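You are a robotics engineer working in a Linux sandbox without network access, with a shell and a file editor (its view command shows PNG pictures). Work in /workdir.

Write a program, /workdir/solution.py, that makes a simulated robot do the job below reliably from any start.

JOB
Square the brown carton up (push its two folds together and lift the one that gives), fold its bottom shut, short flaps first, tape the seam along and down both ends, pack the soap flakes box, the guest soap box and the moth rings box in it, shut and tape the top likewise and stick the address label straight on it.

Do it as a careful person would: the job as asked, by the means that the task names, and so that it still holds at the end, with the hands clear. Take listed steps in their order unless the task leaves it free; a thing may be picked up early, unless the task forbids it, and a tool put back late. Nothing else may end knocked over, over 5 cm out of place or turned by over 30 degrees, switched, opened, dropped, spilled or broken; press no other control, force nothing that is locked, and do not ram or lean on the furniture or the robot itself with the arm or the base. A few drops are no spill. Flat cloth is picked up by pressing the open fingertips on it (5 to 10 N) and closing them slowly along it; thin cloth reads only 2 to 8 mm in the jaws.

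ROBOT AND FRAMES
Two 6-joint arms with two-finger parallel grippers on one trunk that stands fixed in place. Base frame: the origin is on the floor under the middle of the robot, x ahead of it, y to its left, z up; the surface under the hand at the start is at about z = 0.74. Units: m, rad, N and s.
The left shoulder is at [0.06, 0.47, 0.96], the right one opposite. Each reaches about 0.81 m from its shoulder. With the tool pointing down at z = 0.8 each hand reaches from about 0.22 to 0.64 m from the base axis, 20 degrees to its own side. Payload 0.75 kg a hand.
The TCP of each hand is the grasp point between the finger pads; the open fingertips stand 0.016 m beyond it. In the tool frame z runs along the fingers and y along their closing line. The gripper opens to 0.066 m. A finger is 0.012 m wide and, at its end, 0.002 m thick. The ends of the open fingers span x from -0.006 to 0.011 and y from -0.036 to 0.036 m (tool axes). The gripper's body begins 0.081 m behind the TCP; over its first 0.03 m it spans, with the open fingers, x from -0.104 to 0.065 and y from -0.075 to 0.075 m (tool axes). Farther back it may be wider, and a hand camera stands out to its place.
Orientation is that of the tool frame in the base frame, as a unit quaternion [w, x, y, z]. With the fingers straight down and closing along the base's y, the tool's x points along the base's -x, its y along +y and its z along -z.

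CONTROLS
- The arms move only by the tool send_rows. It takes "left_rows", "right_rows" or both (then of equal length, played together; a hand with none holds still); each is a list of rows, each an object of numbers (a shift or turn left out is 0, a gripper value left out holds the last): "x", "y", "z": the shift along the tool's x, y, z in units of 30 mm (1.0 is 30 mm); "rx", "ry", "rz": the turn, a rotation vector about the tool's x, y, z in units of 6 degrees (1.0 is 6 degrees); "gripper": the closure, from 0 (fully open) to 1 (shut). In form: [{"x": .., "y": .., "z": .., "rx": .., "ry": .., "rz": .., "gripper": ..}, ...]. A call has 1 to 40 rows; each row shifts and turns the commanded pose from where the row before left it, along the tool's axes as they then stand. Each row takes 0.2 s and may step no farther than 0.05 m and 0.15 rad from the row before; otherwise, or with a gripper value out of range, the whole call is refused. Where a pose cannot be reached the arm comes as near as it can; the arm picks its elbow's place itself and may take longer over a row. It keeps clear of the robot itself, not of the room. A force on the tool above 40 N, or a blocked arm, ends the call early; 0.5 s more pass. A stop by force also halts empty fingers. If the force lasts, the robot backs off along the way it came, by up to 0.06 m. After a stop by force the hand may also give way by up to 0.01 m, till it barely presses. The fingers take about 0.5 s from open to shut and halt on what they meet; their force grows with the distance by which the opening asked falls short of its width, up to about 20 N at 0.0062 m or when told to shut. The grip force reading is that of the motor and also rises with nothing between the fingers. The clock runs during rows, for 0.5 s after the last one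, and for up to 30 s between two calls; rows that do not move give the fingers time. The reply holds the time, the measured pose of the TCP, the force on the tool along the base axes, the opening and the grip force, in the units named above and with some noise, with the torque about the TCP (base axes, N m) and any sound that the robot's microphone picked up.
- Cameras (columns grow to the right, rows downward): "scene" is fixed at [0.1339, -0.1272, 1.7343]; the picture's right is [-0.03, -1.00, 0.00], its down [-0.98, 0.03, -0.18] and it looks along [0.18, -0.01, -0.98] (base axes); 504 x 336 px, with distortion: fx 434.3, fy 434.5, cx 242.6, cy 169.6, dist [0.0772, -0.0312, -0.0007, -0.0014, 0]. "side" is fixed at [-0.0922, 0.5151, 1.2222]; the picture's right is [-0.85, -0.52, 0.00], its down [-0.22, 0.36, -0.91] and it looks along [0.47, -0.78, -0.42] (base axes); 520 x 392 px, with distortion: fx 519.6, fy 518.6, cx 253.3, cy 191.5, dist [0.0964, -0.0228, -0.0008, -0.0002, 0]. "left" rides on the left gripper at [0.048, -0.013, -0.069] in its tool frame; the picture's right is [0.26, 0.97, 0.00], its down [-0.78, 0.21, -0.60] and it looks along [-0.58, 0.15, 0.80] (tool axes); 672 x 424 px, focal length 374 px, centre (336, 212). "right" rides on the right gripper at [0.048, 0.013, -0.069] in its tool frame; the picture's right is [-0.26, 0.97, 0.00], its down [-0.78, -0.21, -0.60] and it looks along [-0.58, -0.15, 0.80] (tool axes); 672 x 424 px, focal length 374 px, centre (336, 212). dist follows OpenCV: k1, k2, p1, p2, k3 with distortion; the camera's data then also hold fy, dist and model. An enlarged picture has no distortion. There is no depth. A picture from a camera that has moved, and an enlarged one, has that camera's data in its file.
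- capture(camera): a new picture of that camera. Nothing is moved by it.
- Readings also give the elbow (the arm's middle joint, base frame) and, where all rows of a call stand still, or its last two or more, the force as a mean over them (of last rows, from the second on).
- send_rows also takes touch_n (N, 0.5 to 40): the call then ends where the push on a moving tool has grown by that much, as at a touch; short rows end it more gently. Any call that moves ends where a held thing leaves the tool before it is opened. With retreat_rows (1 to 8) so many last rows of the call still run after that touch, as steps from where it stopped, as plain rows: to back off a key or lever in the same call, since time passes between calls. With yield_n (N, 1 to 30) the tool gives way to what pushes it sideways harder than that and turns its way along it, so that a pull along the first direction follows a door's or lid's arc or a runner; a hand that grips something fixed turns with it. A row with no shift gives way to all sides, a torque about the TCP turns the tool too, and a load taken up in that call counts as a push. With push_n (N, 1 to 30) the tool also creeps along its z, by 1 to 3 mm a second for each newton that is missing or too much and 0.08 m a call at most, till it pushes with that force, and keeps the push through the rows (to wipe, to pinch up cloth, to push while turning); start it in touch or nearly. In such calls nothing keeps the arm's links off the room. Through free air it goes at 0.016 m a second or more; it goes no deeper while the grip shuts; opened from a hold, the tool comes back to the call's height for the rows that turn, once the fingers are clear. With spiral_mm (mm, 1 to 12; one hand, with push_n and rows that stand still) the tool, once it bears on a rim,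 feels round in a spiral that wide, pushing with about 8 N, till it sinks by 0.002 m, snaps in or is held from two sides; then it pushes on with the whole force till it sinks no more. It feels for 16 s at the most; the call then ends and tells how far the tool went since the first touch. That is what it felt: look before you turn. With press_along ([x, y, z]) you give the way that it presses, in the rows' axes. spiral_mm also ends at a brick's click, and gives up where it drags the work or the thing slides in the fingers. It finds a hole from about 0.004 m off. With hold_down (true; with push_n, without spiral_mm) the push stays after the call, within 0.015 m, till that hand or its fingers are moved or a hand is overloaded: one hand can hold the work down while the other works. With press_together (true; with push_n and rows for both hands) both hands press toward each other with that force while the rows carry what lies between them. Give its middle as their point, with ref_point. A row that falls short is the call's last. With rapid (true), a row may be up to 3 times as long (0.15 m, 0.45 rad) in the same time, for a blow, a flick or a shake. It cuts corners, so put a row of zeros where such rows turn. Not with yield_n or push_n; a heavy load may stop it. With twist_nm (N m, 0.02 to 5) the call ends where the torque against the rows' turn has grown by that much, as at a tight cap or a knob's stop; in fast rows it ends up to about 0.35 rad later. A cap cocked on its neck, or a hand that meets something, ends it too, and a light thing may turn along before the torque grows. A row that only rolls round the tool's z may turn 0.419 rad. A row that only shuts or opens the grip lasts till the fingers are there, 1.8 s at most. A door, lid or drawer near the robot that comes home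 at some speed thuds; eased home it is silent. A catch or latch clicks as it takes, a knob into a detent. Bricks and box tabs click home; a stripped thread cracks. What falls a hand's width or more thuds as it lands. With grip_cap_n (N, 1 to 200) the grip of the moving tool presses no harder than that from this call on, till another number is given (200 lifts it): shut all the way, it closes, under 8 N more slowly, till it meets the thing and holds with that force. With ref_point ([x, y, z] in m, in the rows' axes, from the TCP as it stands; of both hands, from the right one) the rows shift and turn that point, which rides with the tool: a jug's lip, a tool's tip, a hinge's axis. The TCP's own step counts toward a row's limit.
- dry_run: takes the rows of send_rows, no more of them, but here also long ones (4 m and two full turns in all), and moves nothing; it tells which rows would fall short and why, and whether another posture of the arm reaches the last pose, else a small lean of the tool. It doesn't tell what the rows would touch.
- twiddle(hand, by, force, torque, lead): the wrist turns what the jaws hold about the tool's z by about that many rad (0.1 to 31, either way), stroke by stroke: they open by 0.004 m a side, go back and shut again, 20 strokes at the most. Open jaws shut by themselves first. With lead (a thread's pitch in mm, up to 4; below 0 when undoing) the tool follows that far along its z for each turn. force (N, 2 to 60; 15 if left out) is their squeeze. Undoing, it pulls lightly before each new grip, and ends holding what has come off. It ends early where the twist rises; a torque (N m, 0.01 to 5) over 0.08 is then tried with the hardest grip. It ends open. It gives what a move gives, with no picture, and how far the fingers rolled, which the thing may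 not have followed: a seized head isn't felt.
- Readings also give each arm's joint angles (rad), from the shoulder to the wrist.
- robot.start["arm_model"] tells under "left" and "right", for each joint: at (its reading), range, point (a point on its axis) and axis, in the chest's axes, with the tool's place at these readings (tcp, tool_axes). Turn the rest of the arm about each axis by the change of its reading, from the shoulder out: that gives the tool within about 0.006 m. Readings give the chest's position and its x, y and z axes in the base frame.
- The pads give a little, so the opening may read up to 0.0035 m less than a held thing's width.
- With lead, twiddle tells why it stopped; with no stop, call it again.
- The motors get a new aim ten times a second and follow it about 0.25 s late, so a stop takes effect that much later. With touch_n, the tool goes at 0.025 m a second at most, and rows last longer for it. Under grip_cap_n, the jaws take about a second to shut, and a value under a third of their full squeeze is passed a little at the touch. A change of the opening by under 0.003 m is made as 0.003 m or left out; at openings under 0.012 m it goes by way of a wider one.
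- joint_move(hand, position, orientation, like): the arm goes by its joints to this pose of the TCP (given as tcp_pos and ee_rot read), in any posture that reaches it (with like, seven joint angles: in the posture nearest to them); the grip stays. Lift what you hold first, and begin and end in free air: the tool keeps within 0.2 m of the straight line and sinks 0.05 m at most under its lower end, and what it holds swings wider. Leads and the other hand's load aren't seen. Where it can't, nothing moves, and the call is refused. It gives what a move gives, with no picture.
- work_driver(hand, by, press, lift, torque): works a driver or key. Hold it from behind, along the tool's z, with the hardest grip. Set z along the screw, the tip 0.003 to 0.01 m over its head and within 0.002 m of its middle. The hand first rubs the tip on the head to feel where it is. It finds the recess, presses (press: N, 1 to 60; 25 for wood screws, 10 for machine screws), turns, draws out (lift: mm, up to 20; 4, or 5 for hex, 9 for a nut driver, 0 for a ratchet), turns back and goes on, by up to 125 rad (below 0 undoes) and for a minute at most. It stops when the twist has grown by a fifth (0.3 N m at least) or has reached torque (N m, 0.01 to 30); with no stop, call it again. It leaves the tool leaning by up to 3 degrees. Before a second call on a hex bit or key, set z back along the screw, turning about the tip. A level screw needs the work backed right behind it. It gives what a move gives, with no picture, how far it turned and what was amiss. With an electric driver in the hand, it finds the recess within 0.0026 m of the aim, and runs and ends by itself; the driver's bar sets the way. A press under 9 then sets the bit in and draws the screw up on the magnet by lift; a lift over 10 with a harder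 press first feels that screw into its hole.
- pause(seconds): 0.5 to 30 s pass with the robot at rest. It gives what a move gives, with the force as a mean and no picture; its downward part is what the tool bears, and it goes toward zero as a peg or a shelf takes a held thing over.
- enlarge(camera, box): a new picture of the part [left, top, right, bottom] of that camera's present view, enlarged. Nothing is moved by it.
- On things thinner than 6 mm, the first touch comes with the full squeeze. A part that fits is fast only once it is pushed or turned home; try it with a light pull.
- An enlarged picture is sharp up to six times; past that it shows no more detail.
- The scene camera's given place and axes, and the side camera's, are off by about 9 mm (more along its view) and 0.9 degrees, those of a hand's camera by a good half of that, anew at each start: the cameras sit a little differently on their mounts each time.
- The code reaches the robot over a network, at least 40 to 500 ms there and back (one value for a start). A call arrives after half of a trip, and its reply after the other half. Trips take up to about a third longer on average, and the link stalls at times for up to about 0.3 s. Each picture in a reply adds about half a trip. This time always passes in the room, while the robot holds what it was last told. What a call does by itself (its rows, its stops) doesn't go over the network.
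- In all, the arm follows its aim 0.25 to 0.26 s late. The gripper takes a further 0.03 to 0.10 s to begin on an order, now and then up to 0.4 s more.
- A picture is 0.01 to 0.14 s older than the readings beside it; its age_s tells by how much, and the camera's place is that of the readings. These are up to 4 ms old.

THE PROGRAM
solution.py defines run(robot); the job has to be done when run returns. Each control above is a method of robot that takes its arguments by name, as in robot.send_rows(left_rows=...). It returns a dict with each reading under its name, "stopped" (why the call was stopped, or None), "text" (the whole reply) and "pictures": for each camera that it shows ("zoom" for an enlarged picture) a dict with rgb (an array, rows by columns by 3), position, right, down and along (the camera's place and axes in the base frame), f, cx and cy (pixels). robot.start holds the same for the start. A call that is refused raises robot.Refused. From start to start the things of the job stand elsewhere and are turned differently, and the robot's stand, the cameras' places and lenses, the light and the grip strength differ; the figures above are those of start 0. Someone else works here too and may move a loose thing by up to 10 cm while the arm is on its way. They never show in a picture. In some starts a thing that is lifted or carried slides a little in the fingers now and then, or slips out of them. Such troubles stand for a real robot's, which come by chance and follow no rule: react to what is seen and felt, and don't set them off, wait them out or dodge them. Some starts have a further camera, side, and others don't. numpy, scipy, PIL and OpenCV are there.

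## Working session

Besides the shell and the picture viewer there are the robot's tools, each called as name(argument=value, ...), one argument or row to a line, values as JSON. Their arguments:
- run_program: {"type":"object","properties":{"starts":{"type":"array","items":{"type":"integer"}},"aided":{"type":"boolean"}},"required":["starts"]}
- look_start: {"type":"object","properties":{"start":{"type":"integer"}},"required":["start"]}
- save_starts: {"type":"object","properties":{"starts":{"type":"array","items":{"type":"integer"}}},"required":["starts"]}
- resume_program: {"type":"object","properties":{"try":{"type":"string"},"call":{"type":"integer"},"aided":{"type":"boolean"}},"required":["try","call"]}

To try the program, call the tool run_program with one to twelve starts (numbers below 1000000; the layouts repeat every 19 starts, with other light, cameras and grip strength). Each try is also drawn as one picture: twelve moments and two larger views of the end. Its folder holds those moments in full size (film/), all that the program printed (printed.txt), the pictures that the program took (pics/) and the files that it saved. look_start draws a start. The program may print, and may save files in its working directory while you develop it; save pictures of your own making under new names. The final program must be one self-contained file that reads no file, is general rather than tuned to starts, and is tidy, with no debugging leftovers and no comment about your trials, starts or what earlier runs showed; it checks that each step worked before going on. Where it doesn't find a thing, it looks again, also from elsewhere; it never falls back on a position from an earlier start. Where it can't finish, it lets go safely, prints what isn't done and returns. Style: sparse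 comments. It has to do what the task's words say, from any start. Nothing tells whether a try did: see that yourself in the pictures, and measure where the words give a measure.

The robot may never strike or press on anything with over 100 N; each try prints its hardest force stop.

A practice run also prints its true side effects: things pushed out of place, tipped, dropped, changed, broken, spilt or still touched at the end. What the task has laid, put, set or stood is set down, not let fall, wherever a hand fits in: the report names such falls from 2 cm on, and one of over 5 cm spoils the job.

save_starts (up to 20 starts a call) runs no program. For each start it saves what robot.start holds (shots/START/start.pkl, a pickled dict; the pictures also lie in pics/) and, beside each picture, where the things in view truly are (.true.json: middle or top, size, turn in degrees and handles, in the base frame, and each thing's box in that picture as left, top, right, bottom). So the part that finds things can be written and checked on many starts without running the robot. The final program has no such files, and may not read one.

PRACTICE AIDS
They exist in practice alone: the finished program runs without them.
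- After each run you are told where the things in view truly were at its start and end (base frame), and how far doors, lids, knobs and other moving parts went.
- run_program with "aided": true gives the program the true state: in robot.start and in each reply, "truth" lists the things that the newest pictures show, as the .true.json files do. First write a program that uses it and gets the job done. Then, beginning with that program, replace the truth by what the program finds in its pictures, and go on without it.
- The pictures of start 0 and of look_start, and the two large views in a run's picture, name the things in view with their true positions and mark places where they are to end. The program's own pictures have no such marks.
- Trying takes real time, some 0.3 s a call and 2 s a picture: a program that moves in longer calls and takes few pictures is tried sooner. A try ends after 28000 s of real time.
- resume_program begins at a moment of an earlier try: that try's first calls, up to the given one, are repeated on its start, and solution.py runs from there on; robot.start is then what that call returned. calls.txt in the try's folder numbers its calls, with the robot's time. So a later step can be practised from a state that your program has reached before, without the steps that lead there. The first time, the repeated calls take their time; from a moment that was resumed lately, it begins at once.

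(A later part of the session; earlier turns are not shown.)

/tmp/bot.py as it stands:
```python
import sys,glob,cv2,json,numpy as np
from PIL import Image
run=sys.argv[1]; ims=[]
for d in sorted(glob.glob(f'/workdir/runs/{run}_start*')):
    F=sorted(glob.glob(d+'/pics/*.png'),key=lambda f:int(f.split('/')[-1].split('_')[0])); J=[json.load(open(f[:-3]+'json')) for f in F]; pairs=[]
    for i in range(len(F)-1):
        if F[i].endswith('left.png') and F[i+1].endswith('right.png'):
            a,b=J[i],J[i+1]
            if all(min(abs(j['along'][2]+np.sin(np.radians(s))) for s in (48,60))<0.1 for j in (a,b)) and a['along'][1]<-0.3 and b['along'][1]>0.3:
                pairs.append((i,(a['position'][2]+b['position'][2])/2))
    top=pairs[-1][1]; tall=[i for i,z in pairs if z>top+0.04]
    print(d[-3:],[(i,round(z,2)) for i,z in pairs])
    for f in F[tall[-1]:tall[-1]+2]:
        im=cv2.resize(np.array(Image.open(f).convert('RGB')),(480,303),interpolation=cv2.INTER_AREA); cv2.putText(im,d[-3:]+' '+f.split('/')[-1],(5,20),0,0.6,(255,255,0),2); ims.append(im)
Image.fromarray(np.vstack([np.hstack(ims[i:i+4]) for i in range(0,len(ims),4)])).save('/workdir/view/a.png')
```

run_program(
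  starts=[159,161,171,173,175,176,177,179,181,182],
)

```text
start 159: the program ran to its end; ended at 1523 s after 899 calls; force stops 0; side effects: none; picture: runs/137_start159/film.png
truly, at the start (base frame, m): brown carton middle [0.422, -0.251, 0.742], turned -97.0 degrees; soap flakes box middle [0.399, -0.053, 0.77], turned 38.0 degrees; brown carton inside top [0.38, -0.246, 0.818], turned -97.0 degrees; guest soap box middle [0.402, 0.088, 0.76], turned -6.0 degrees; moth rings box middle [0.301, 0.048, 0.771], turned 85.0 degrees; address label middle [0.536, 0.014, 0.815], turned -71.0 degrees; brown carton back bottom flap middle [0.319, -0.389, 0.751], turned to 0.0 degrees (shut 90.0, open 0.0); brown carton back wall middle [0.404, -0.399, 0.751], turned to 178.0 degrees (shut 90.0, open 0.0); label feeder middle [0.561, 0.023, 0.777], turned -71.0 degrees; brown carton front bottom flap middle [0.336, -0.24, 0.742], turned to 0.0 degrees (shut 90.0, open 0.0); brown carton left bottom flap middle [0.344, -0.211, 0.748], turned to 0.0 degrees (shut 90.0, open 0.0); brown carton left wall middle [0.426, -0.221, 0.748], turned to 2.0 degrees (shut 90.0, open 0.0); brown carton back top flap middle [0.49, -0.41, 0.751], turned to 0.0 degrees (shut 90.0, open 0.0); brown carton front top flap middle [0.508, -0.261, 0.742], turned to 0.0 degrees (shut 90.0, open 0.0); brown carton left top flap middle [0.508, -0.23, 0.748], turned to 0.0 degrees (shut 90.0, open 0.0); carton leaflet middle [0.66, -0.299, 0.873], turned -99.0 degrees
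truly, at the end (base frame, m): brown carton middle [0.383, -0.224, 0.79], turned -92.0 degrees; soap flakes box middle [0.318, -0.265, 0.777], turned -92.0 degrees; brown carton inside top [0.306, -0.221, 0.748], turned -92.0 degrees; guest soap box middle [0.279, -0.187, 0.767], turned -92.0 degrees; moth rings box middle [0.35, -0.197, 0.778], turned -2.0 degrees; address label middle [0.277, -0.22, 0.84], turned 178.0 degrees; brown carton right top flap middle [0.302, -0.293, 0.834], turned to 89.9 degrees (shut 90.0, open 0.0); red tape gun middle [0.383, -0.639, 0.769], turned -12.0 degrees; brown carton right wall middle [0.302, -0.332, 0.79], turned to 87.4 degrees (shut 90.0, open 0.0)
truly, parts that move: brown carton back bottom flap turns from 90 (shut) to 0 (open) degrees: 0 at the start, -5.9 to 90.3 on the way, 90 at the end; brown carton back wall turns from 90 (shut) to 0 (open) degrees: 178 at the start, 88 to 178 on the way, 92.6 at the end; brown carton front bottom flap turns from 90 (shut) to 0 (open) degrees: 0 at the start, -5.2 to 90.4 on the way, 90 at the end; brown carton left bottom flap turns from 90 (shut) to 0 (open) degrees: 0 at the start, 0 to 93.2 on the way, 89.7 at the end; brown carton left wall turns from 90 (shut) to 0 (open) degrees: 2 at the start, 2 to 92.1 on the way, 87.4 at the end; brown carton back top flap turns from 90 (shut) to 0 (open) degrees: 0 at the start, -44.5 to 90.3 on the way, 90.2 at the end; brown carton front top flap turns from 90 (shut) to 0 (open) degrees: 0 at the start, -46.7 to 90.3 on the way, 90.2 at the end; brown carton left top flap turns from 90 (shut) to 0 (open) degrees: 0 at the start, -54.7 to 90 on the way, 89.9 at the end
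Try 1 of 10: the guest soap box has moved.
Try 1 of 10: a hand was stopped.
The carton is packed, taped and labelled.

start 161: the program ran to its end; ended at 1470 s after 771 calls; force stops 0; side effects: none; picture: runs/137_start161/film.png
truly, at the start (base frame, m): brown carton middle [0.349, -0.131, 0.742], turned -93.0 degrees; soap flakes box middle [0.337, 0.082, 0.77], turned -97.0 degrees; brown carton inside top [0.307, -0.128, 0.818], turned -93.0 degrees; guest soap box middle [0.336, 0.189, 0.76], turned -134.0 degrees; moth rings box middle [0.225, 0.115, 0.771], turned -115.0 degrees; address label middle [0.486, 0.107, 0.815], turned -75.0 degrees; brown carton left wall middle [0.351, -0.101, 0.748], turned to 2.0 degrees (shut 90.0, open 0.0); brown carton left bottom flap middle [0.268, -0.096, 0.748], turned to 0.0 degrees (shut 90.0, open 0.0); brown carton front bottom flap middle [0.263, -0.126, 0.742], turned to 0.0 degrees (shut 90.0, open 0.0); brown carton back wall middle [0.34, -0.28, 0.751], turned to 178.0 degrees (shut 90.0, open 0.0); brown carton back bottom flap middle [0.254, -0.275, 0.751], turned to 0.0 degrees (shut 90.0, open 0.0); brown carton left top flap middle [0.433, -0.106, 0.748], turned to 0.0 degrees (shut 90.0, open 0.0); brown carton front top flap middle [0.435, -0.136, 0.742], turned to 0.0 degrees (shut 90.0, open 0.0); brown carton right wall middle [0.338, -0.311, 0.744], turned to 2.0 degrees (shut 90.0, open 0.0); brown carton back top flap middle [0.426, -0.286, 0.751], turned to 0.0 degrees (shut 90.0, open 0.0); brown carton right bottom flap middle [0.256, -0.306, 0.744], turned to -0.0 degrees (shut 90.0, open 0.0)
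truly, at the end (base frame, m): brown carton middle [0.432, -0.153, 0.79], turned -94.0 degrees; soap flakes box middle [0.362, -0.192, 0.777], turned -94.0 degrees; brown carton inside top [0.355, -0.148, 0.748], turned -94.0 degrees; guest soap box middle [0.331, -0.112, 0.767], turned -94.0 degrees; moth rings box middle [0.401, -0.118, 0.778], turned -94.0 degrees; address label middle [0.326, -0.145, 0.84], turned 176.0 degrees; red tape gun middle [0.471, -0.572, 0.769], turned 20.0 degrees
truly, parts that move: brown carton left wall turns from 90 (shut) to 0 (open) degrees: 2 at the start, 2 to 92.3 on the way, 87.4 at the end; brown carton left bottom flap turns from 90 (shut) to 0 (open) degrees: 0 at the start, 0 to 94.1 on the way, 89.7 at the end; brown carton front bottom flap turns from 90 (shut) to 0 (open) degrees: 0 at the start, -6.2 to 90.4 on the way, 90 at the end; brown carton back wall turns from 90 (shut) to 0 (open) degrees: 178 at the start, 87.7 to 178 on the way, 92.6 at the end; brown carton back bottom flap turns from 90 (shut) to 0 (open) degrees: 0 at the start, -1.5 to 90.3 on the way, 90 at the end; brown carton left top flap turns from 90 (shut) to 0 (open) degrees: 0 at the start, -55.3 to 90 on the way, 89.9 at the end; brown carton front top flap turns from 90 (shut) to 0 (open) degrees: 0 at the start, -48.5 to 90.3 on the way, 90.2 at the end; brown carton right wall turns from 90 (shut) to 0 (open) degrees: 2 at the start, 2 to 92.3 on the way, 87.4 at the end
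The carton is packed, taped and labelled.

start 171: the program ran to its end; ended at 1644 s after 859 calls; force stops 0; side effects: none; picture: runs/137_start171/film.png
truly, at the start (base frame, m): brown carton middle [0.344, -0.189, 0.742], turned -103.0 degrees; soap flakes box middle [0.309, 0.015, 0.77], turned 15.0 degrees; brown carton inside top [0.303, -0.18, 0.818], turned -103.0 degrees; guest soap box middle [0.327, 0.127, 0.76], turned -74.0 degrees; moth rings box middle [0.227, 0.054, 0.771], turned -115.0 degrees; address label middle [0.468, 0.078, 0.815], turned -112.0 degrees; brown carton left wall middle [0.351, -0.16, 0.748], turned to 2.0 degrees (shut 90.0, open 0.0); brown carton left top flap middle [0.431, -0.179, 0.748], turned to 0.0 degrees (shut 90.0, open 0.0); brown carton front top flap middle [0.428, -0.209, 0.742], turned to 0.0 degrees (shut 90.0, open 0.0); brown carton left bottom flap middle [0.271, -0.141, 0.748], turned to 0.0 degrees (shut 90.0, open 0.0); brown carton front bottom flap middle [0.26, -0.17, 0.742], turned to 0.0 degrees (shut 90.0, open 0.0); brown carton back wall middle [0.31, -0.335, 0.751], turned to 178.0 degrees (shut 90.0, open 0.0); brown carton back top flap middle [0.394, -0.355, 0.751], turned to 0.0 degrees (shut 90.0, open 0.0); brown carton back bottom flap middle [0.226, -0.316, 0.751], turned to 0.0 degrees (shut 90.0, open 0.0); brown carton right wall middle [0.303, -0.365, 0.744], turned to 2.0 degrees (shut 90.0, open 0.0); brown carton right top flap middle [0.384, -0.383, 0.744], turned to -0.0 degrees (shut 90.0, open 0.0)
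truly, at the end (base frame, m): brown carton middle [0.415, -0.17, 0.79], turned -95.0 degrees; soap flakes box middle [0.345, -0.206, 0.777], turned -95.0 degrees; brown carton inside top [0.338, -0.163, 0.748], turned -95.0 degrees; guest soap box middle [0.315, -0.125, 0.767], turned -95.0 degrees; moth rings box middle [0.382, -0.133, 0.778], turned 176.0 degrees; address label middle [0.309, -0.156, 0.84], turned 175.0 degrees; red tape gun middle [0.378, -0.629, 0.769], turned -23.0 degrees
truly, parts that move: brown carton left wall turns from 90 (shut) to 0 (open) degrees: 2 at the start, 2 to 90.9 on the way, 89.5 at the end; brown carton left top flap turns from 90 (shut) to 0 (open) degrees: 0 at the start, -54.7 to 90 on the way, 89.9 at the end; brown carton front top flap turns from 90 (shut) to 0 (open) degrees: 0 at the start, -49.3 to 90.3 on the way, 90.2 at the end; brown carton left bottom flap turns from 90 (shut) to 0 (open) degrees: 0 at the start, 0 to 90 on the way, 89.7 at the end; brown carton front bottom flap turns from 90 (shut) to 0 (open) degrees: 0 at the start, -6.9 to 90.3 on the way, 90 at the end; brown carton back wall turns from 90 (shut) to 0 (open) degrees: 178 at the start, 89.1 to 178 on the way, 90.5 at the end; brown carton back top flap turns from 90 (shut) to 0 (open) degrees: 0 at the start, -45 to 90.3 on the way, 90.2 at the end; brown carton back bottom flap turns from 90 (shut) to 0 (open) degrees: 0 at the start, -6.2 to 90.3 on the way, 90 at the end
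Try 1 of 10: the guest soap box has moved.
The carton is packed, taped and labelled.

start 173: the program ran to its end; ended at 1726 s after 1037 calls; force stops 0; side effects: none; picture: runs/137_start173/film.png
truly, at the start (base frame, m): brown carton middle [0.39, -0.159, 0.742], turned -85.0 degrees; soap flakes box middle [0.399, 0.102, 0.77], turned -42.0 degrees; brown carton inside top [0.348, -0.162, 0.818], turned -85.0 degrees; guest soap box middle [0.362, 0.256, 0.76], turned 177.0 degrees; moth rings box middle [0.247, 0.169, 0.771], turned -84.0 degrees; address label middle [0.54, 0.149, 0.815], turned -90.0 degrees; brown carton left bottom flap middle [0.306, -0.136, 0.748], turned to 0.0 degrees (shut 90.0, open 0.0); brown carton front bottom flap middle [0.304, -0.166, 0.742], turned to 0.0 degrees (shut 90.0, open 0.0); brown carton left wall middle [0.388, -0.129, 0.748], turned to 2.0 degrees (shut 90.0, open 0.0); label feeder middle [0.566, 0.149, 0.777], turned -90.0 degrees; brown carton left top flap middle [0.47, -0.122, 0.748], turned to 0.0 degrees (shut 90.0, open 0.0); brown carton back bottom flap middle [0.316, -0.315, 0.751], turned to 0.0 degrees (shut 90.0, open 0.0); brown carton front top flap middle [0.476, -0.152, 0.742], turned to 0.0 degrees (shut 90.0, open 0.0); brown carton back wall middle [0.402, -0.308, 0.751], turned to 178.0 degrees (shut 90.0, open 0.0); brown carton right bottom flap middle [0.322, -0.345, 0.744], turned to -0.0 degrees (shut 90.0, open 0.0); brown carton right wall middle [0.405, -0.339, 0.744], turned to 2.0 degrees (shut 90.0, open 0.0)
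truly, at the end (base frame, m): brown carton middle [0.429, -0.159, 0.79], turned -94.0 degrees; soap flakes box middle [0.365, -0.195, 0.777], turned -93.0 degrees; brown carton inside top [0.352, -0.154, 0.748], turned -94.0 degrees; guest soap box middle [0.325, -0.117, 0.767], turned 86.0 degrees; moth rings box middle [0.395, -0.121, 0.778], turned 176.0 degrees; address label middle [0.321, -0.147, 0.84], turned 176.0 degrees; red tape gun middle [0.449, -0.478, 0.769], turned -12.0 degrees
truly, parts that move: brown carton left bottom flap turns from 90 (shut) to 0 (open) degrees: 0 at the start, 0 to 90 on the way, 89.7 at the end; brown carton front bottom flap turns from 90 (shut) to 0 (open) degrees: 0 at the start, -7.3 to 90.3 on the way, 90 at the end; brown carton left wall turns from 90 (shut) to 0 (open) degrees: 2 at the start, 2 to 91.4 on the way, 89 at the end; brown carton left top flap turns from 90 (shut) to 0 (open) degrees: 0 at the start, -52.9 to 90 on the way, 89.9 at the end; brown carton back bottom flap turns from 90 (shut) to 0 (open) degrees: 0 at the start, -5.8 to 90.3 on the way, 90 at the end; brown carton front top flap turns from 90 (shut) to 0 (open) degrees: 0 at the start, -47.8 to 90.3 on the way, 90.1 at the end; brown carton back wall turns from 90 (shut) to 0 (open) degrees: 178 at the start, 88.6 to 178 on the way, 91 at the end; brown carton right bottom flap turns from 90 (shut) to 0 (open) degrees: -0 at the start, -0 to 96.1 on the way, 89.7 at the end
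Try 1 of 10: the tape does not hold the flaps.
Try 2 of 10: the tape does not hold the flaps.
Try 1 of 10: the moth rings box has moved.
Try 1 of 10: the tape does not hold the flaps.
The carton is packed, taped and labelled.

start 175: the program ran to its end; ended at 1446 s after 776 calls; force stops 0; side effects: none; picture: runs/137_start175/film.png
truly, at the start (base frame, m): brown carton middle [0.353, -0.085, 0.742], turned -85.0 degrees; soap flakes box middle [0.371, 0.09, 0.77], turned -86.0 degrees; brown carton inside top [0.311, -0.089, 0.818], turned -85.0 degrees; guest soap box middle [0.417, 0.191, 0.76], turned -77.0 degrees; moth rings box middle [0.271, 0.124, 0.771], turned -96.0 degrees; address label middle [0.531, 0.133, 0.815], turned -102.0 degrees; brown carton left wall middle [0.35, -0.055, 0.748], turned to 2.0 degrees (shut 90.0, open 0.0); brown carton back wall middle [0.367, -0.234, 0.751], turned to 178.0 degrees (shut 90.0, open 0.0); brown carton front bottom flap middle [0.267, -0.093, 0.742], turned to 0.0 degrees (shut 90.0, open 0.0); brown carton left bottom flap middle [0.268, -0.063, 0.748], turned to 0.0 degrees (shut 90.0, open 0.0); brown carton back bottom flap middle [0.281, -0.242, 0.751], turned to 0.0 degrees (shut 90.0, open 0.0); brown carton right wall middle [0.369, -0.265, 0.744], turned to 2.0 degrees (shut 90.0, open 0.0); brown carton right bottom flap middle [0.287, -0.272, 0.744], turned to -0.0 degrees (shut 90.0, open 0.0); brown carton left top flap middle [0.433, -0.048, 0.748], turned to 0.0 degrees (shut 90.0, open 0.0); brown carton front top flap middle [0.439, -0.077, 0.742], turned to 0.0 degrees (shut 90.0, open 0.0); brown carton back top flap middle [0.453, -0.227, 0.751], turned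 to 0.0 degrees (shut 90.0, open 0.0)
truly, at the end (base frame, m): brown carton middle [0.432, -0.161, 0.79], turned -94.0 degrees; soap flakes box middle [0.365, -0.199, 0.777], turned 86.0 degrees; brown carton inside top [0.355, -0.156, 0.748], turned -94.0 degrees; guest soap box middle [0.327, -0.118, 0.767], turned -94.0 degrees; moth rings box middle [0.4, -0.126, 0.778], turned 87.0 degrees; address label middle [0.323, -0.15, 0.84], turned 176.0 degrees
truly, parts that move: brown carton left wall turns from 90 (shut) to 0 (open) degrees: 2 at the start, 2 to 92 on the way, 89.5 at the end; brown carton back wall turns from 90 (shut) to 0 (open) degrees: 178 at the start, 88 to 178 on the way, 90.5 at the end; brown carton front bottom flap turns from 90 (shut) to 0 (open) degrees: 0 at the start, -5.3 to 90.4 on the way, 90 at the end; brown carton left bottom flap turns from 90 (shut) to 0 (open) degrees: 0 at the start, 0 to 93.6 on the way, 89.7 at the end; brown carton back bottom flap turns from 90 (shut) to 0 (open) degrees: 0 at the start, -1.5 to 90.3 on the way, 90 at the end; brown carton right wall turns from 90 (shut) to 0 (open) degrees: 2 at the start, 2 to 92 on the way, 89.5 at the end; brown carton right bottom flap turns from 90 (shut) to 0 (open) degrees: -0 at the start, -0 to 93.9 on the way, 89.7 at the end; brown carton left top flap turns from 90 (shut) to 0 (open) degrees: 0 at the start, -54.9 to 91.2 on the way, 89.9 at the end
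The carton is packed, taped and labelled.

start 176: the program ran to its end; ended at 1509 s after 806 calls; force stops 0; side effects: none; picture: runs/137_start176/film.png
truly, at the start (base frame, m): soap flakes box middle [0.325, 0.109, 0.77], turned 108.0 degrees; brown carton inside top [0.254, -0.087, 0.818], turned -76.0 degrees; guest soap box middle [0.33, 0.199, 0.76], turned -111.0 degrees; moth rings box middle [0.229, 0.177, 0.771], turned -105.0 degrees; address label middle [0.487, 0.167, 0.815], turned -85.0 degrees; label feeder middle [0.513, 0.17, 0.777], turned -85.0 degrees; brown carton left wall middle [0.287, -0.047, 0.748], turned to 2.0 degrees (shut 90.0, open 0.0); brown carton left top flap middle [0.367, -0.027, 0.748], turned to 0.0 degrees (shut 90.0, open 0.0); brown carton front top flap middle [0.379, -0.055, 0.742], turned to 0.0 degrees (shut 90.0, open 0.0); brown carton back wall middle [0.331, -0.222, 0.751], turned to 178.0 degrees (shut 90.0, open 0.0); brown carton back top flap middle [0.415, -0.201, 0.751], turned to 0.0 degrees (shut 90.0, open 0.0); brown carton left bottom flap middle [0.207, -0.067, 0.748], turned to 0.0 degrees (shut 90.0, open 0.0); brown carton front bottom flap middle [0.211, -0.097, 0.742], turned to 0.0 degrees (shut 90.0, open 0.0); carton leaflet middle [0.584, -0.128, 0.873], turned -89.0 degrees; brown carton right wall middle [0.339, -0.251, 0.744], turned to 2.0 degrees (shut 90.0, open 0.0); brown carton right top flap middle [0.418, -0.231, 0.744], turned to -0.0 degrees (shut 90.0, open 0.0)
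truly, at the end (base frame, m): brown carton middle [0.43, -0.149, 0.79], turned -92.0 degrees; soap flakes box middle [0.365, -0.191, 0.777], turned 87.0 degrees; brown carton inside top [0.354, -0.147, 0.748], turned -92.0 degrees; guest soap box middle [0.328, -0.111, 0.767], turned -92.0 degrees; moth rings box middle [0.398, -0.115, 0.778], turned 177.0 degrees; address label middle [0.327, -0.145, 0.84], turned 179.0 degrees; red tape gun middle [0.449, -0.484, 0.769], turned 2.0 degrees
truly, parts that move: brown carton left wall turns from 90 (shut) to 0 (open) degrees: 2 at the start, 2 to 91.8 on the way, 88.1 at the end; brown carton left top flap turns from 90 (shut) to 0 (open) degrees: 0 at the start, -53.6 to 90 on the way, 89.9 at the end; brown carton front top flap turns from 90 (shut) to 0 (open) degrees: 0 at the start, -48.8 to 90.3 on the way, 90.2 at the end; brown carton back wall turns from 90 (shut) to 0 (open) degrees: 178 at the start, 88.2 to 178 on the way, 91.9 at the end; brown carton back top flap turns from 90 (shut) to 0 (open) degrees: 0 at the start, -42.8 to 90.3 on the way, 90.3 at the end; brown carton left bottom flap turns from 90 (shut) to 0 (open) degrees: 0 at the start, 0 to 94.2 on the way, 89.7 at the end; brown carton front bottom flap turns from 90 (shut) to 0 (open) degrees: 0 at the start, -6.1 to 90.4 on the way, 90 at the end; brown carton right wall turns from 90 (shut) to 0 (open) degrees: 2 at the start, 2 to 91.8 on the way, 88.1 at the end
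Try 1 of 10: the moth rings box has moved.
The carton is packed, taped and labelled.

start 177: the program ran to its end; ended at 1547 s after 793 calls; force stops 0; side effects: none; picture: runs/137_start177/film.png
truly, at the start (base frame, m): brown carton middle [0.375, -0.055, 0.742], turned -94.0 degrees; soap flakes box middle [0.381, 0.119, 0.77], turned -148.0 degrees; brown carton inside top [0.333, -0.052, 0.818], turned -94.0 degrees; guest soap box middle [0.365, 0.24, 0.76], turned 172.0 degrees; moth rings box middle [0.243, 0.165, 0.771], turned -102.0 degrees; address label middle [0.513, 0.165, 0.815], turned -86.0 degrees; brown carton back bottom flap middle [0.279, -0.199, 0.751], turned to 0.0 degrees (shut 90.0, open 0.0); brown carton front bottom flap middle [0.289, -0.05, 0.742], turned to 0.0 degrees (shut 90.0, open 0.0); brown carton left bottom flap middle [0.295, -0.02, 0.748], turned to 0.0 degrees (shut 90.0, open 0.0); label feeder middle [0.538, 0.167, 0.777], turned -86.0 degrees; brown carton back wall middle [0.366, -0.205, 0.751], turned to 178.0 degrees (shut 90.0, open 0.0); brown carton left wall middle [0.377, -0.025, 0.748], turned to 2.0 degrees (shut 90.0, open 0.0); brown carton left top flap middle [0.46, -0.031, 0.748], turned to 0.0 degrees (shut 90.0, open 0.0); brown carton back top flap middle [0.452, -0.211, 0.751], turned to 0.0 degrees (shut 90.0, open 0.0); brown carton front top flap middle [0.462, -0.061, 0.742], turned to 0.0 degrees (shut 90.0, open 0.0)
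truly, at the end (base frame, m): brown carton middle [0.431, -0.151, 0.79], turned -91.0 degrees; soap flakes box middle [0.365, -0.191, 0.777], turned 90.0 degrees; brown carton inside top [0.354, -0.15, 0.748], turned -91.0 degrees; guest soap box middle [0.326, -0.114, 0.767], turned -91.0 degrees; moth rings box middle [0.396, -0.115, 0.778], turned 179.0 degrees; address label middle [0.322, -0.146, 0.84], turned 179.0 degrees; red tape gun middle [0.382, -0.469, 0.769], turned 1.0 degrees
truly, parts that move: brown carton back bottom flap turns from 90 (shut) to 0 (open) degrees: 0 at the start, -4.7 to 90.3 on the way, 90 at the end; brown carton front bottom flap turns from 90 (shut) to 0 (open) degrees: 0 at the start, -3.6 to 90.4 on the way, 90 at the end; brown carton left bottom flap turns from 90 (shut) to 0 (open) degrees: 0 at the start, 0 to 93.7 on the way, 89.7 at the end; brown carton back wall turns from 90 (shut) to 0 (open) degrees: 178 at the start, 88.3 to 178 on the way, 91.4 at the end; brown carton left wall turns from 90 (shut) to 0 (open) degrees: 2 at the start, 2 to 91.7 on the way, 88.6 at the end; brown carton left top flap turns from 90 (shut) to 0 (open) degrees: 0 at the start, -54.7 to 90 on the way, 89.9 at the end; brown carton back top flap turns from 90 (shut) to 0 (open) degrees: 0 at the start, -46.7 to 90.3 on the way, 90.2 at the end; brown carton front top flap turns from 90 (shut) to 0 (open) degrees: 0 at the start, -46.6 to 90.3 on the way, 90.2 at the end
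The carton is packed, taped and labelled.

start 179: the program ran to its end; ended at 1954 s after 937 calls; force stops 0; side effects: none; picture: runs/137_start179/film.png
truly, at the start (base frame, m): brown carton middle [0.39, -0.2, 0.742], turned -90.0 degrees; soap flakes box middle [0.393, 0.028, 0.77], turned -172.0 degrees; brown carton inside top [0.348, -0.2, 0.818], turned -90.0 degrees; guest soap box middle [0.339, 0.153, 0.76], turned 6.0 degrees; moth rings box middle [0.275, 0.06, 0.771], turned -90.0 degrees; address label middle [0.494, 0.06, 0.815], turned -90.0 degrees; label feeder middle [0.52, 0.06, 0.777], turned -90.0 degrees; brown carton back wall middle [0.39, -0.35, 0.751], turned to 178.0 degrees (shut 90.0, open 0.0); brown carton back top flap middle [0.477, -0.35, 0.751], turned to 0.0 degrees (shut 90.0, open 0.0); brown carton right wall middle [0.39, -0.38, 0.744], turned to 2.0 degrees (shut 90.0, open 0.0); brown carton front top flap middle [0.477, -0.2, 0.742], turned to 0.0 degrees (shut 90.0, open 0.0); brown carton left wall middle [0.39, -0.17, 0.748], turned to 2.0 degrees (shut 90.0, open 0.0); brown carton back bottom flap middle [0.304, -0.35, 0.751], turned to 0.0 degrees (shut 90.0, open 0.0); brown carton left top flap middle [0.473, -0.17, 0.748], turned to 0.0 degrees (shut 90.0, open 0.0); carton leaflet middle [0.655, -0.24, 0.873], turned -90.0 degrees; brown carton right bottom flap middle [0.308, -0.38, 0.744], turned to -0.0 degrees (shut 90.0, open 0.0)
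truly, at the end (base frame, m): brown carton middle [0.417, -0.169, 0.79], turned -95.0 degrees; soap flakes box middle [0.347, -0.204, 0.777], turned -95.0 degrees; brown carton inside top [0.341, -0.161, 0.748], turned -95.0 degrees; guest soap box middle [0.316, -0.124, 0.767], turned -95.0 degrees; moth rings box middle [0.386, -0.132, 0.778], turned -95.0 degrees; address label middle [0.307, -0.157, 0.84], turned 174.0 degrees; red tape gun middle [0.414, -0.579, 0.769], turned 1.0 degrees
truly, parts that move: brown carton back wall turns from 90 (shut) to 0 (open) degrees: 178 at the start, 89.4 to 178 on the way, 91 at the end; brown carton back top flap turns from 90 (shut) to 0 (open) degrees: 0 at the start, -44.9 to 90.3 on the way, 90.2 at the end; brown carton right wall turns from 90 (shut) to 0 (open) degrees: 2 at the start, 2 to 90.6 on the way, 89 at the end; brown carton front top flap turns from 90 (shut) to 0 (open) degrees: 0 at the start, -49.1 to 90.3 on the way, 90.2 at the end; brown carton left wall turns from 90 (shut) to 0 (open) degrees: 2 at the start, 2 to 90.6 on the way, 89 at the end; brown carton back bottom flap turns from 90 (shut) to 0 (open) degrees: 0 at the start, -7.2 to 90.3 on the way, 90 at the end; brown carton left top flap turns from 90 (shut) to 0 (open) degrees: 0 at the start, -52.8 to 90.4 on the way, 89.9 at the end; brown carton right bottom flap turns from 90 (shut) to 0 (open) degrees: -0 at the start, -0 to 95.4 on the way, 89.7 at the end
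Try 1 of 10: no room for the left hand to work.
Try 1 of 10: the left flap is not held down.
Try 2 of 10: the left flap is not held down.
The carton is packed, taped and labelled.

start 181: the program ran to its end; ended at 1645 s after 848 calls; force stops 0; side effects: none; picture: runs/137_start181/film.png
truly, at the start (base frame, m): brown carton middle [0.423, -0.125, 0.742], turned -118.0 degrees; soap flakes box middle [0.401, 0.093, 0.77], turned -168.0 degrees; brown carton inside top [0.386, -0.105, 0.818], turned -118.0 degrees; guest soap box middle [0.402, 0.199, 0.76], turned -47.0 degrees; moth rings box middle [0.302, 0.177, 0.771], turned 36.0 degrees; address label middle [0.517, 0.182, 0.815], turned -98.0 degrees; label feeder middle [0.543, 0.179, 0.777], turned -98.0 degrees; brown carton left bottom flap middle [0.364, -0.06, 0.748], turned to 0.0 degrees (shut 90.0, open 0.0); brown carton front bottom flap middle [0.347, -0.085, 0.742], turned to 0.0 degrees (shut 90.0, open 0.0); brown carton back bottom flap middle [0.277, -0.217, 0.751], turned to 0.0 degrees (shut 90.0, open 0.0); brown carton left wall middle [0.437, -0.098, 0.748], turned to 2.0 degrees (shut 90.0, open 0.0); brown carton right bottom flap middle [0.267, -0.246, 0.744], turned to -0.0 degrees (shut 90.0, open 0.0); brown carton back wall middle [0.354, -0.257, 0.751], turned to 178.0 degrees (shut 90.0, open 0.0); brown carton left top flap middle [0.51, -0.136, 0.748], turned to 0.0 degrees (shut 90.0, open 0.0); brown carton front top flap middle [0.5, -0.165, 0.742], turned to 0.0 degrees (shut 90.0, open 0.0); brown carton back top flap middle [0.43, -0.297, 0.751], turned to 0.0 degrees (shut 90.0, open 0.0)
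truly, at the end (base frame, m): brown carton middle [0.432, -0.149, 0.79], turned -90.0 degrees; soap flakes box middle [0.369, -0.193, 0.777], turned 91.0 degrees; brown carton inside top [0.356, -0.149, 0.748], turned -90.0 degrees; guest soap box middle [0.328, -0.112, 0.767], turned -90.0 degrees; moth rings box middle [0.4, -0.116, 0.778], turned -89.0 degrees; address label middle [0.322, -0.146, 0.84], turned 180.0 degrees; red tape gun middle [0.39, -0.499, 0.769], turned -19.0 degrees
truly, parts that move: brown carton left bottom flap turns from 90 (shut) to 0 (open) degrees: 0 at the start, 0 to 94.4 on the way, 89.7 at the end; brown carton front bottom flap turns from 90 (shut) to 0 (open) degrees: 0 at the start, -4.3 to 90.4 on the way, 90 at the end; brown carton back bottom flap turns from 90 (shut) to 0 (open) degrees: 0 at the start, -5.4 to 90.3 on the way, 90 at the end; brown carton left wall turns from 90 (shut) to 0 (open) degrees: 2 at the start, 2 to 91.3 on the way, 88.5 at the end; brown carton right bottom flap turns from 90 (shut) to 0 (open) degrees: -0 at the start, -0 to 94.6 on the way, 89.7 at the end; brown carton back wall turns from 90 (shut) to 0 (open) degrees: 178 at the start, 88.8 to 178 on the way, 91.5 at the end; brown carton left top flap turns from 90 (shut) to 0 (open) degrees: 0 at the start, -53.3 to 90 on the way, 89.9 at the end; brown carton front top flap turns from 90 (shut) to 0 (open) degrees: 0 at the start, -47.8 to 90.3 on the way, 90.2 at the end
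Try 1 of 10: the soap flakes box is not to be seen.
The carton is packed, taped and labelled.

start 182: the program ran to its end; ended at 1698 s after 945 calls; force stops 0; side effects: none; picture: runs/137_start182/film.png
truly, at the start (base frame, m): brown carton middle [0.468, 0.016, 0.742], turned -83.0 degrees; soap flakes box middle [0.45, 0.187, 0.77], turned -127.0 degrees; brown carton inside top [0.426, 0.011, 0.818], turned -83.0 degrees; guest soap box middle [0.391, 0.293, 0.76], turned 154.0 degrees; moth rings box middle [0.321, 0.185, 0.771], turned -93.0 degrees; address label middle [0.608, 0.225, 0.815], turned -94.0 degrees; brown carton front bottom flap middle [0.382, 0.006, 0.742], turned to 0.0 degrees (shut 90.0, open 0.0); brown carton left bottom flap middle [0.383, 0.036, 0.748], turned to 0.0 degrees (shut 90.0, open 0.0); brown carton back bottom flap middle [0.4, -0.143, 0.751], turned to 0.0 degrees (shut 90.0, open 0.0); brown carton left wall middle [0.465, 0.046, 0.748], turned to 2.0 degrees (shut 90.0, open 0.0); brown carton right bottom flap middle [0.407, -0.172, 0.744], turned to -0.0 degrees (shut 90.0, open 0.0); brown carton back wall middle [0.486, -0.133, 0.751], turned to 178.0 degrees (shut 90.0, open 0.0); brown carton right wall middle [0.489, -0.163, 0.744], turned to 2.0 degrees (shut 90.0, open 0.0); brown carton left top flap middle [0.547, 0.056, 0.748], turned to 0.0 degrees (shut 90.0, open 0.0); brown carton front top flap middle [0.554, 0.026, 0.742], turned to 0.0 degrees (shut 90.0, open 0.0); brown carton back top flap middle [0.571, -0.123, 0.751], turned to 0.0 degrees (shut 90.0, open 0.0)
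truly, at the end (base frame, m): brown carton middle [0.437, -0.156, 0.79], turned -91.0 degrees; soap flakes box middle [0.372, -0.197, 0.777], turned -90.0 degrees; brown carton inside top [0.36, -0.155, 0.748], turned -91.0 degrees; guest soap box middle [0.331, -0.118, 0.767], turned 91.0 degrees; moth rings box middle [0.404, -0.12, 0.778], turned -180.0 degrees; address label middle [0.33, -0.148, 0.84], turned -179.0 degrees
truly, parts that move: brown carton front bottom flap turns from 90 (shut) to 0 (open) degrees: 0 at the start, -5.4 to 90.3 on the way, 90 at the end; brown carton left bottom flap turns from 90 (shut) to 0 (open) degrees: 0 at the start, 0 to 90.1 on the way, 89.7 at the end; brown carton back bottom flap turns from 90 (shut) to 0 (open) degrees: 0 at the start, -4.1 to 90.3 on the way, 90 at the end; brown carton left wall turns from 90 (shut) to 0 (open) degrees: 2 at the start, 2 to 89.9 on the way, 89.5 at the end; brown carton right bottom flap turns from 90 (shut) to 0 (open) degrees: -0 at the start, -0 to 93.8 on the way, 89.7 at the end; brown carton back wall turns from 90 (shut) to 0 (open) degrees: 178 at the start, 90.1 to 178 on the way, 90.5 at the end; brown carton right wall turns from 90 (shut) to 0 (open) degrees: 2 at the start, 2 to 89.9 on the way, 89.5 at the end; brown carton left top flap turns from 90 (shut) to 0 (open) degrees: 0 at the start, -55.1 to 90.8 on the way, 89.9 at the end
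Try 1 of 10: the moth rings box has moved.
Try 1 of 10: the left flap is not held down.
The carton is packed, taped and labelled.
```

```bash
cd /workdir && cat /tmp/end.py | head -20; OMP_NUM_THREADS=1 python /tmp/end.py 137 2>&1 | tail -3 | cut -c1-200; cp view/a.png view/b.png; OMP_NUM_THREADS=1 python /tmp/bot.py 137 2>&1 | tail -3 | cut -c1-200
```

```text
import sys,glob,cv2,numpy as np
from PIL import Image
run=sys.argv[1]; ims=[]
for d in sorted(glob.glob(f'/workdir/runs/{run}_start*')):
    F=sorted(glob.glob(d+'/pics/*.png'),key=lambda f:int(f.split('/')[-1].split('_')[0]))
    for cam in ('left','right'):
        im=np.array(Image.open([f for f in F if cam in f.split('/')[-1]][-1]).convert('RGB')); im=cv2.resize(im,(480,303),interpolation=cv2.INTER_AREA)
        cv2.putText(im,d[-3:]+' '+cam,(5,20),0,0.6,(255,255,0),2); ims.append(im)
Image.fromarray(np.vstack([np.hstack(ims[i:i+4]) for i in range(0,len(ims),4)])).save('/workdir/view/a.png')
179 [(58, 1.03), (61, 0.99), (64, 0.96), (73, 0.88), (76, 0.88), (112, 1.14), (148, 1.13), (200, 1.08), (219, 1.08), (240, 1.07), (276, 1.07), (295, 1.07), (298, 1.07)]
181 [(59, 0.88), (62, 0.88), (100, 1.13), (135, 1.13), (168, 1.06), (176, 1.08), (179, 1.08), (196, 1.0), (211, 1.07), (243, 1.07), (263, 1.07), (266, 1.07)]
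182 [(68, 1.03), (87, 0.88), (90, 0.87), (121, 1.14), (157, 1.13), (160, 1.02), (213, 1.08), (236, 1.07), (273, 1.07), (290, 1.07), (293, 1.07)]
```

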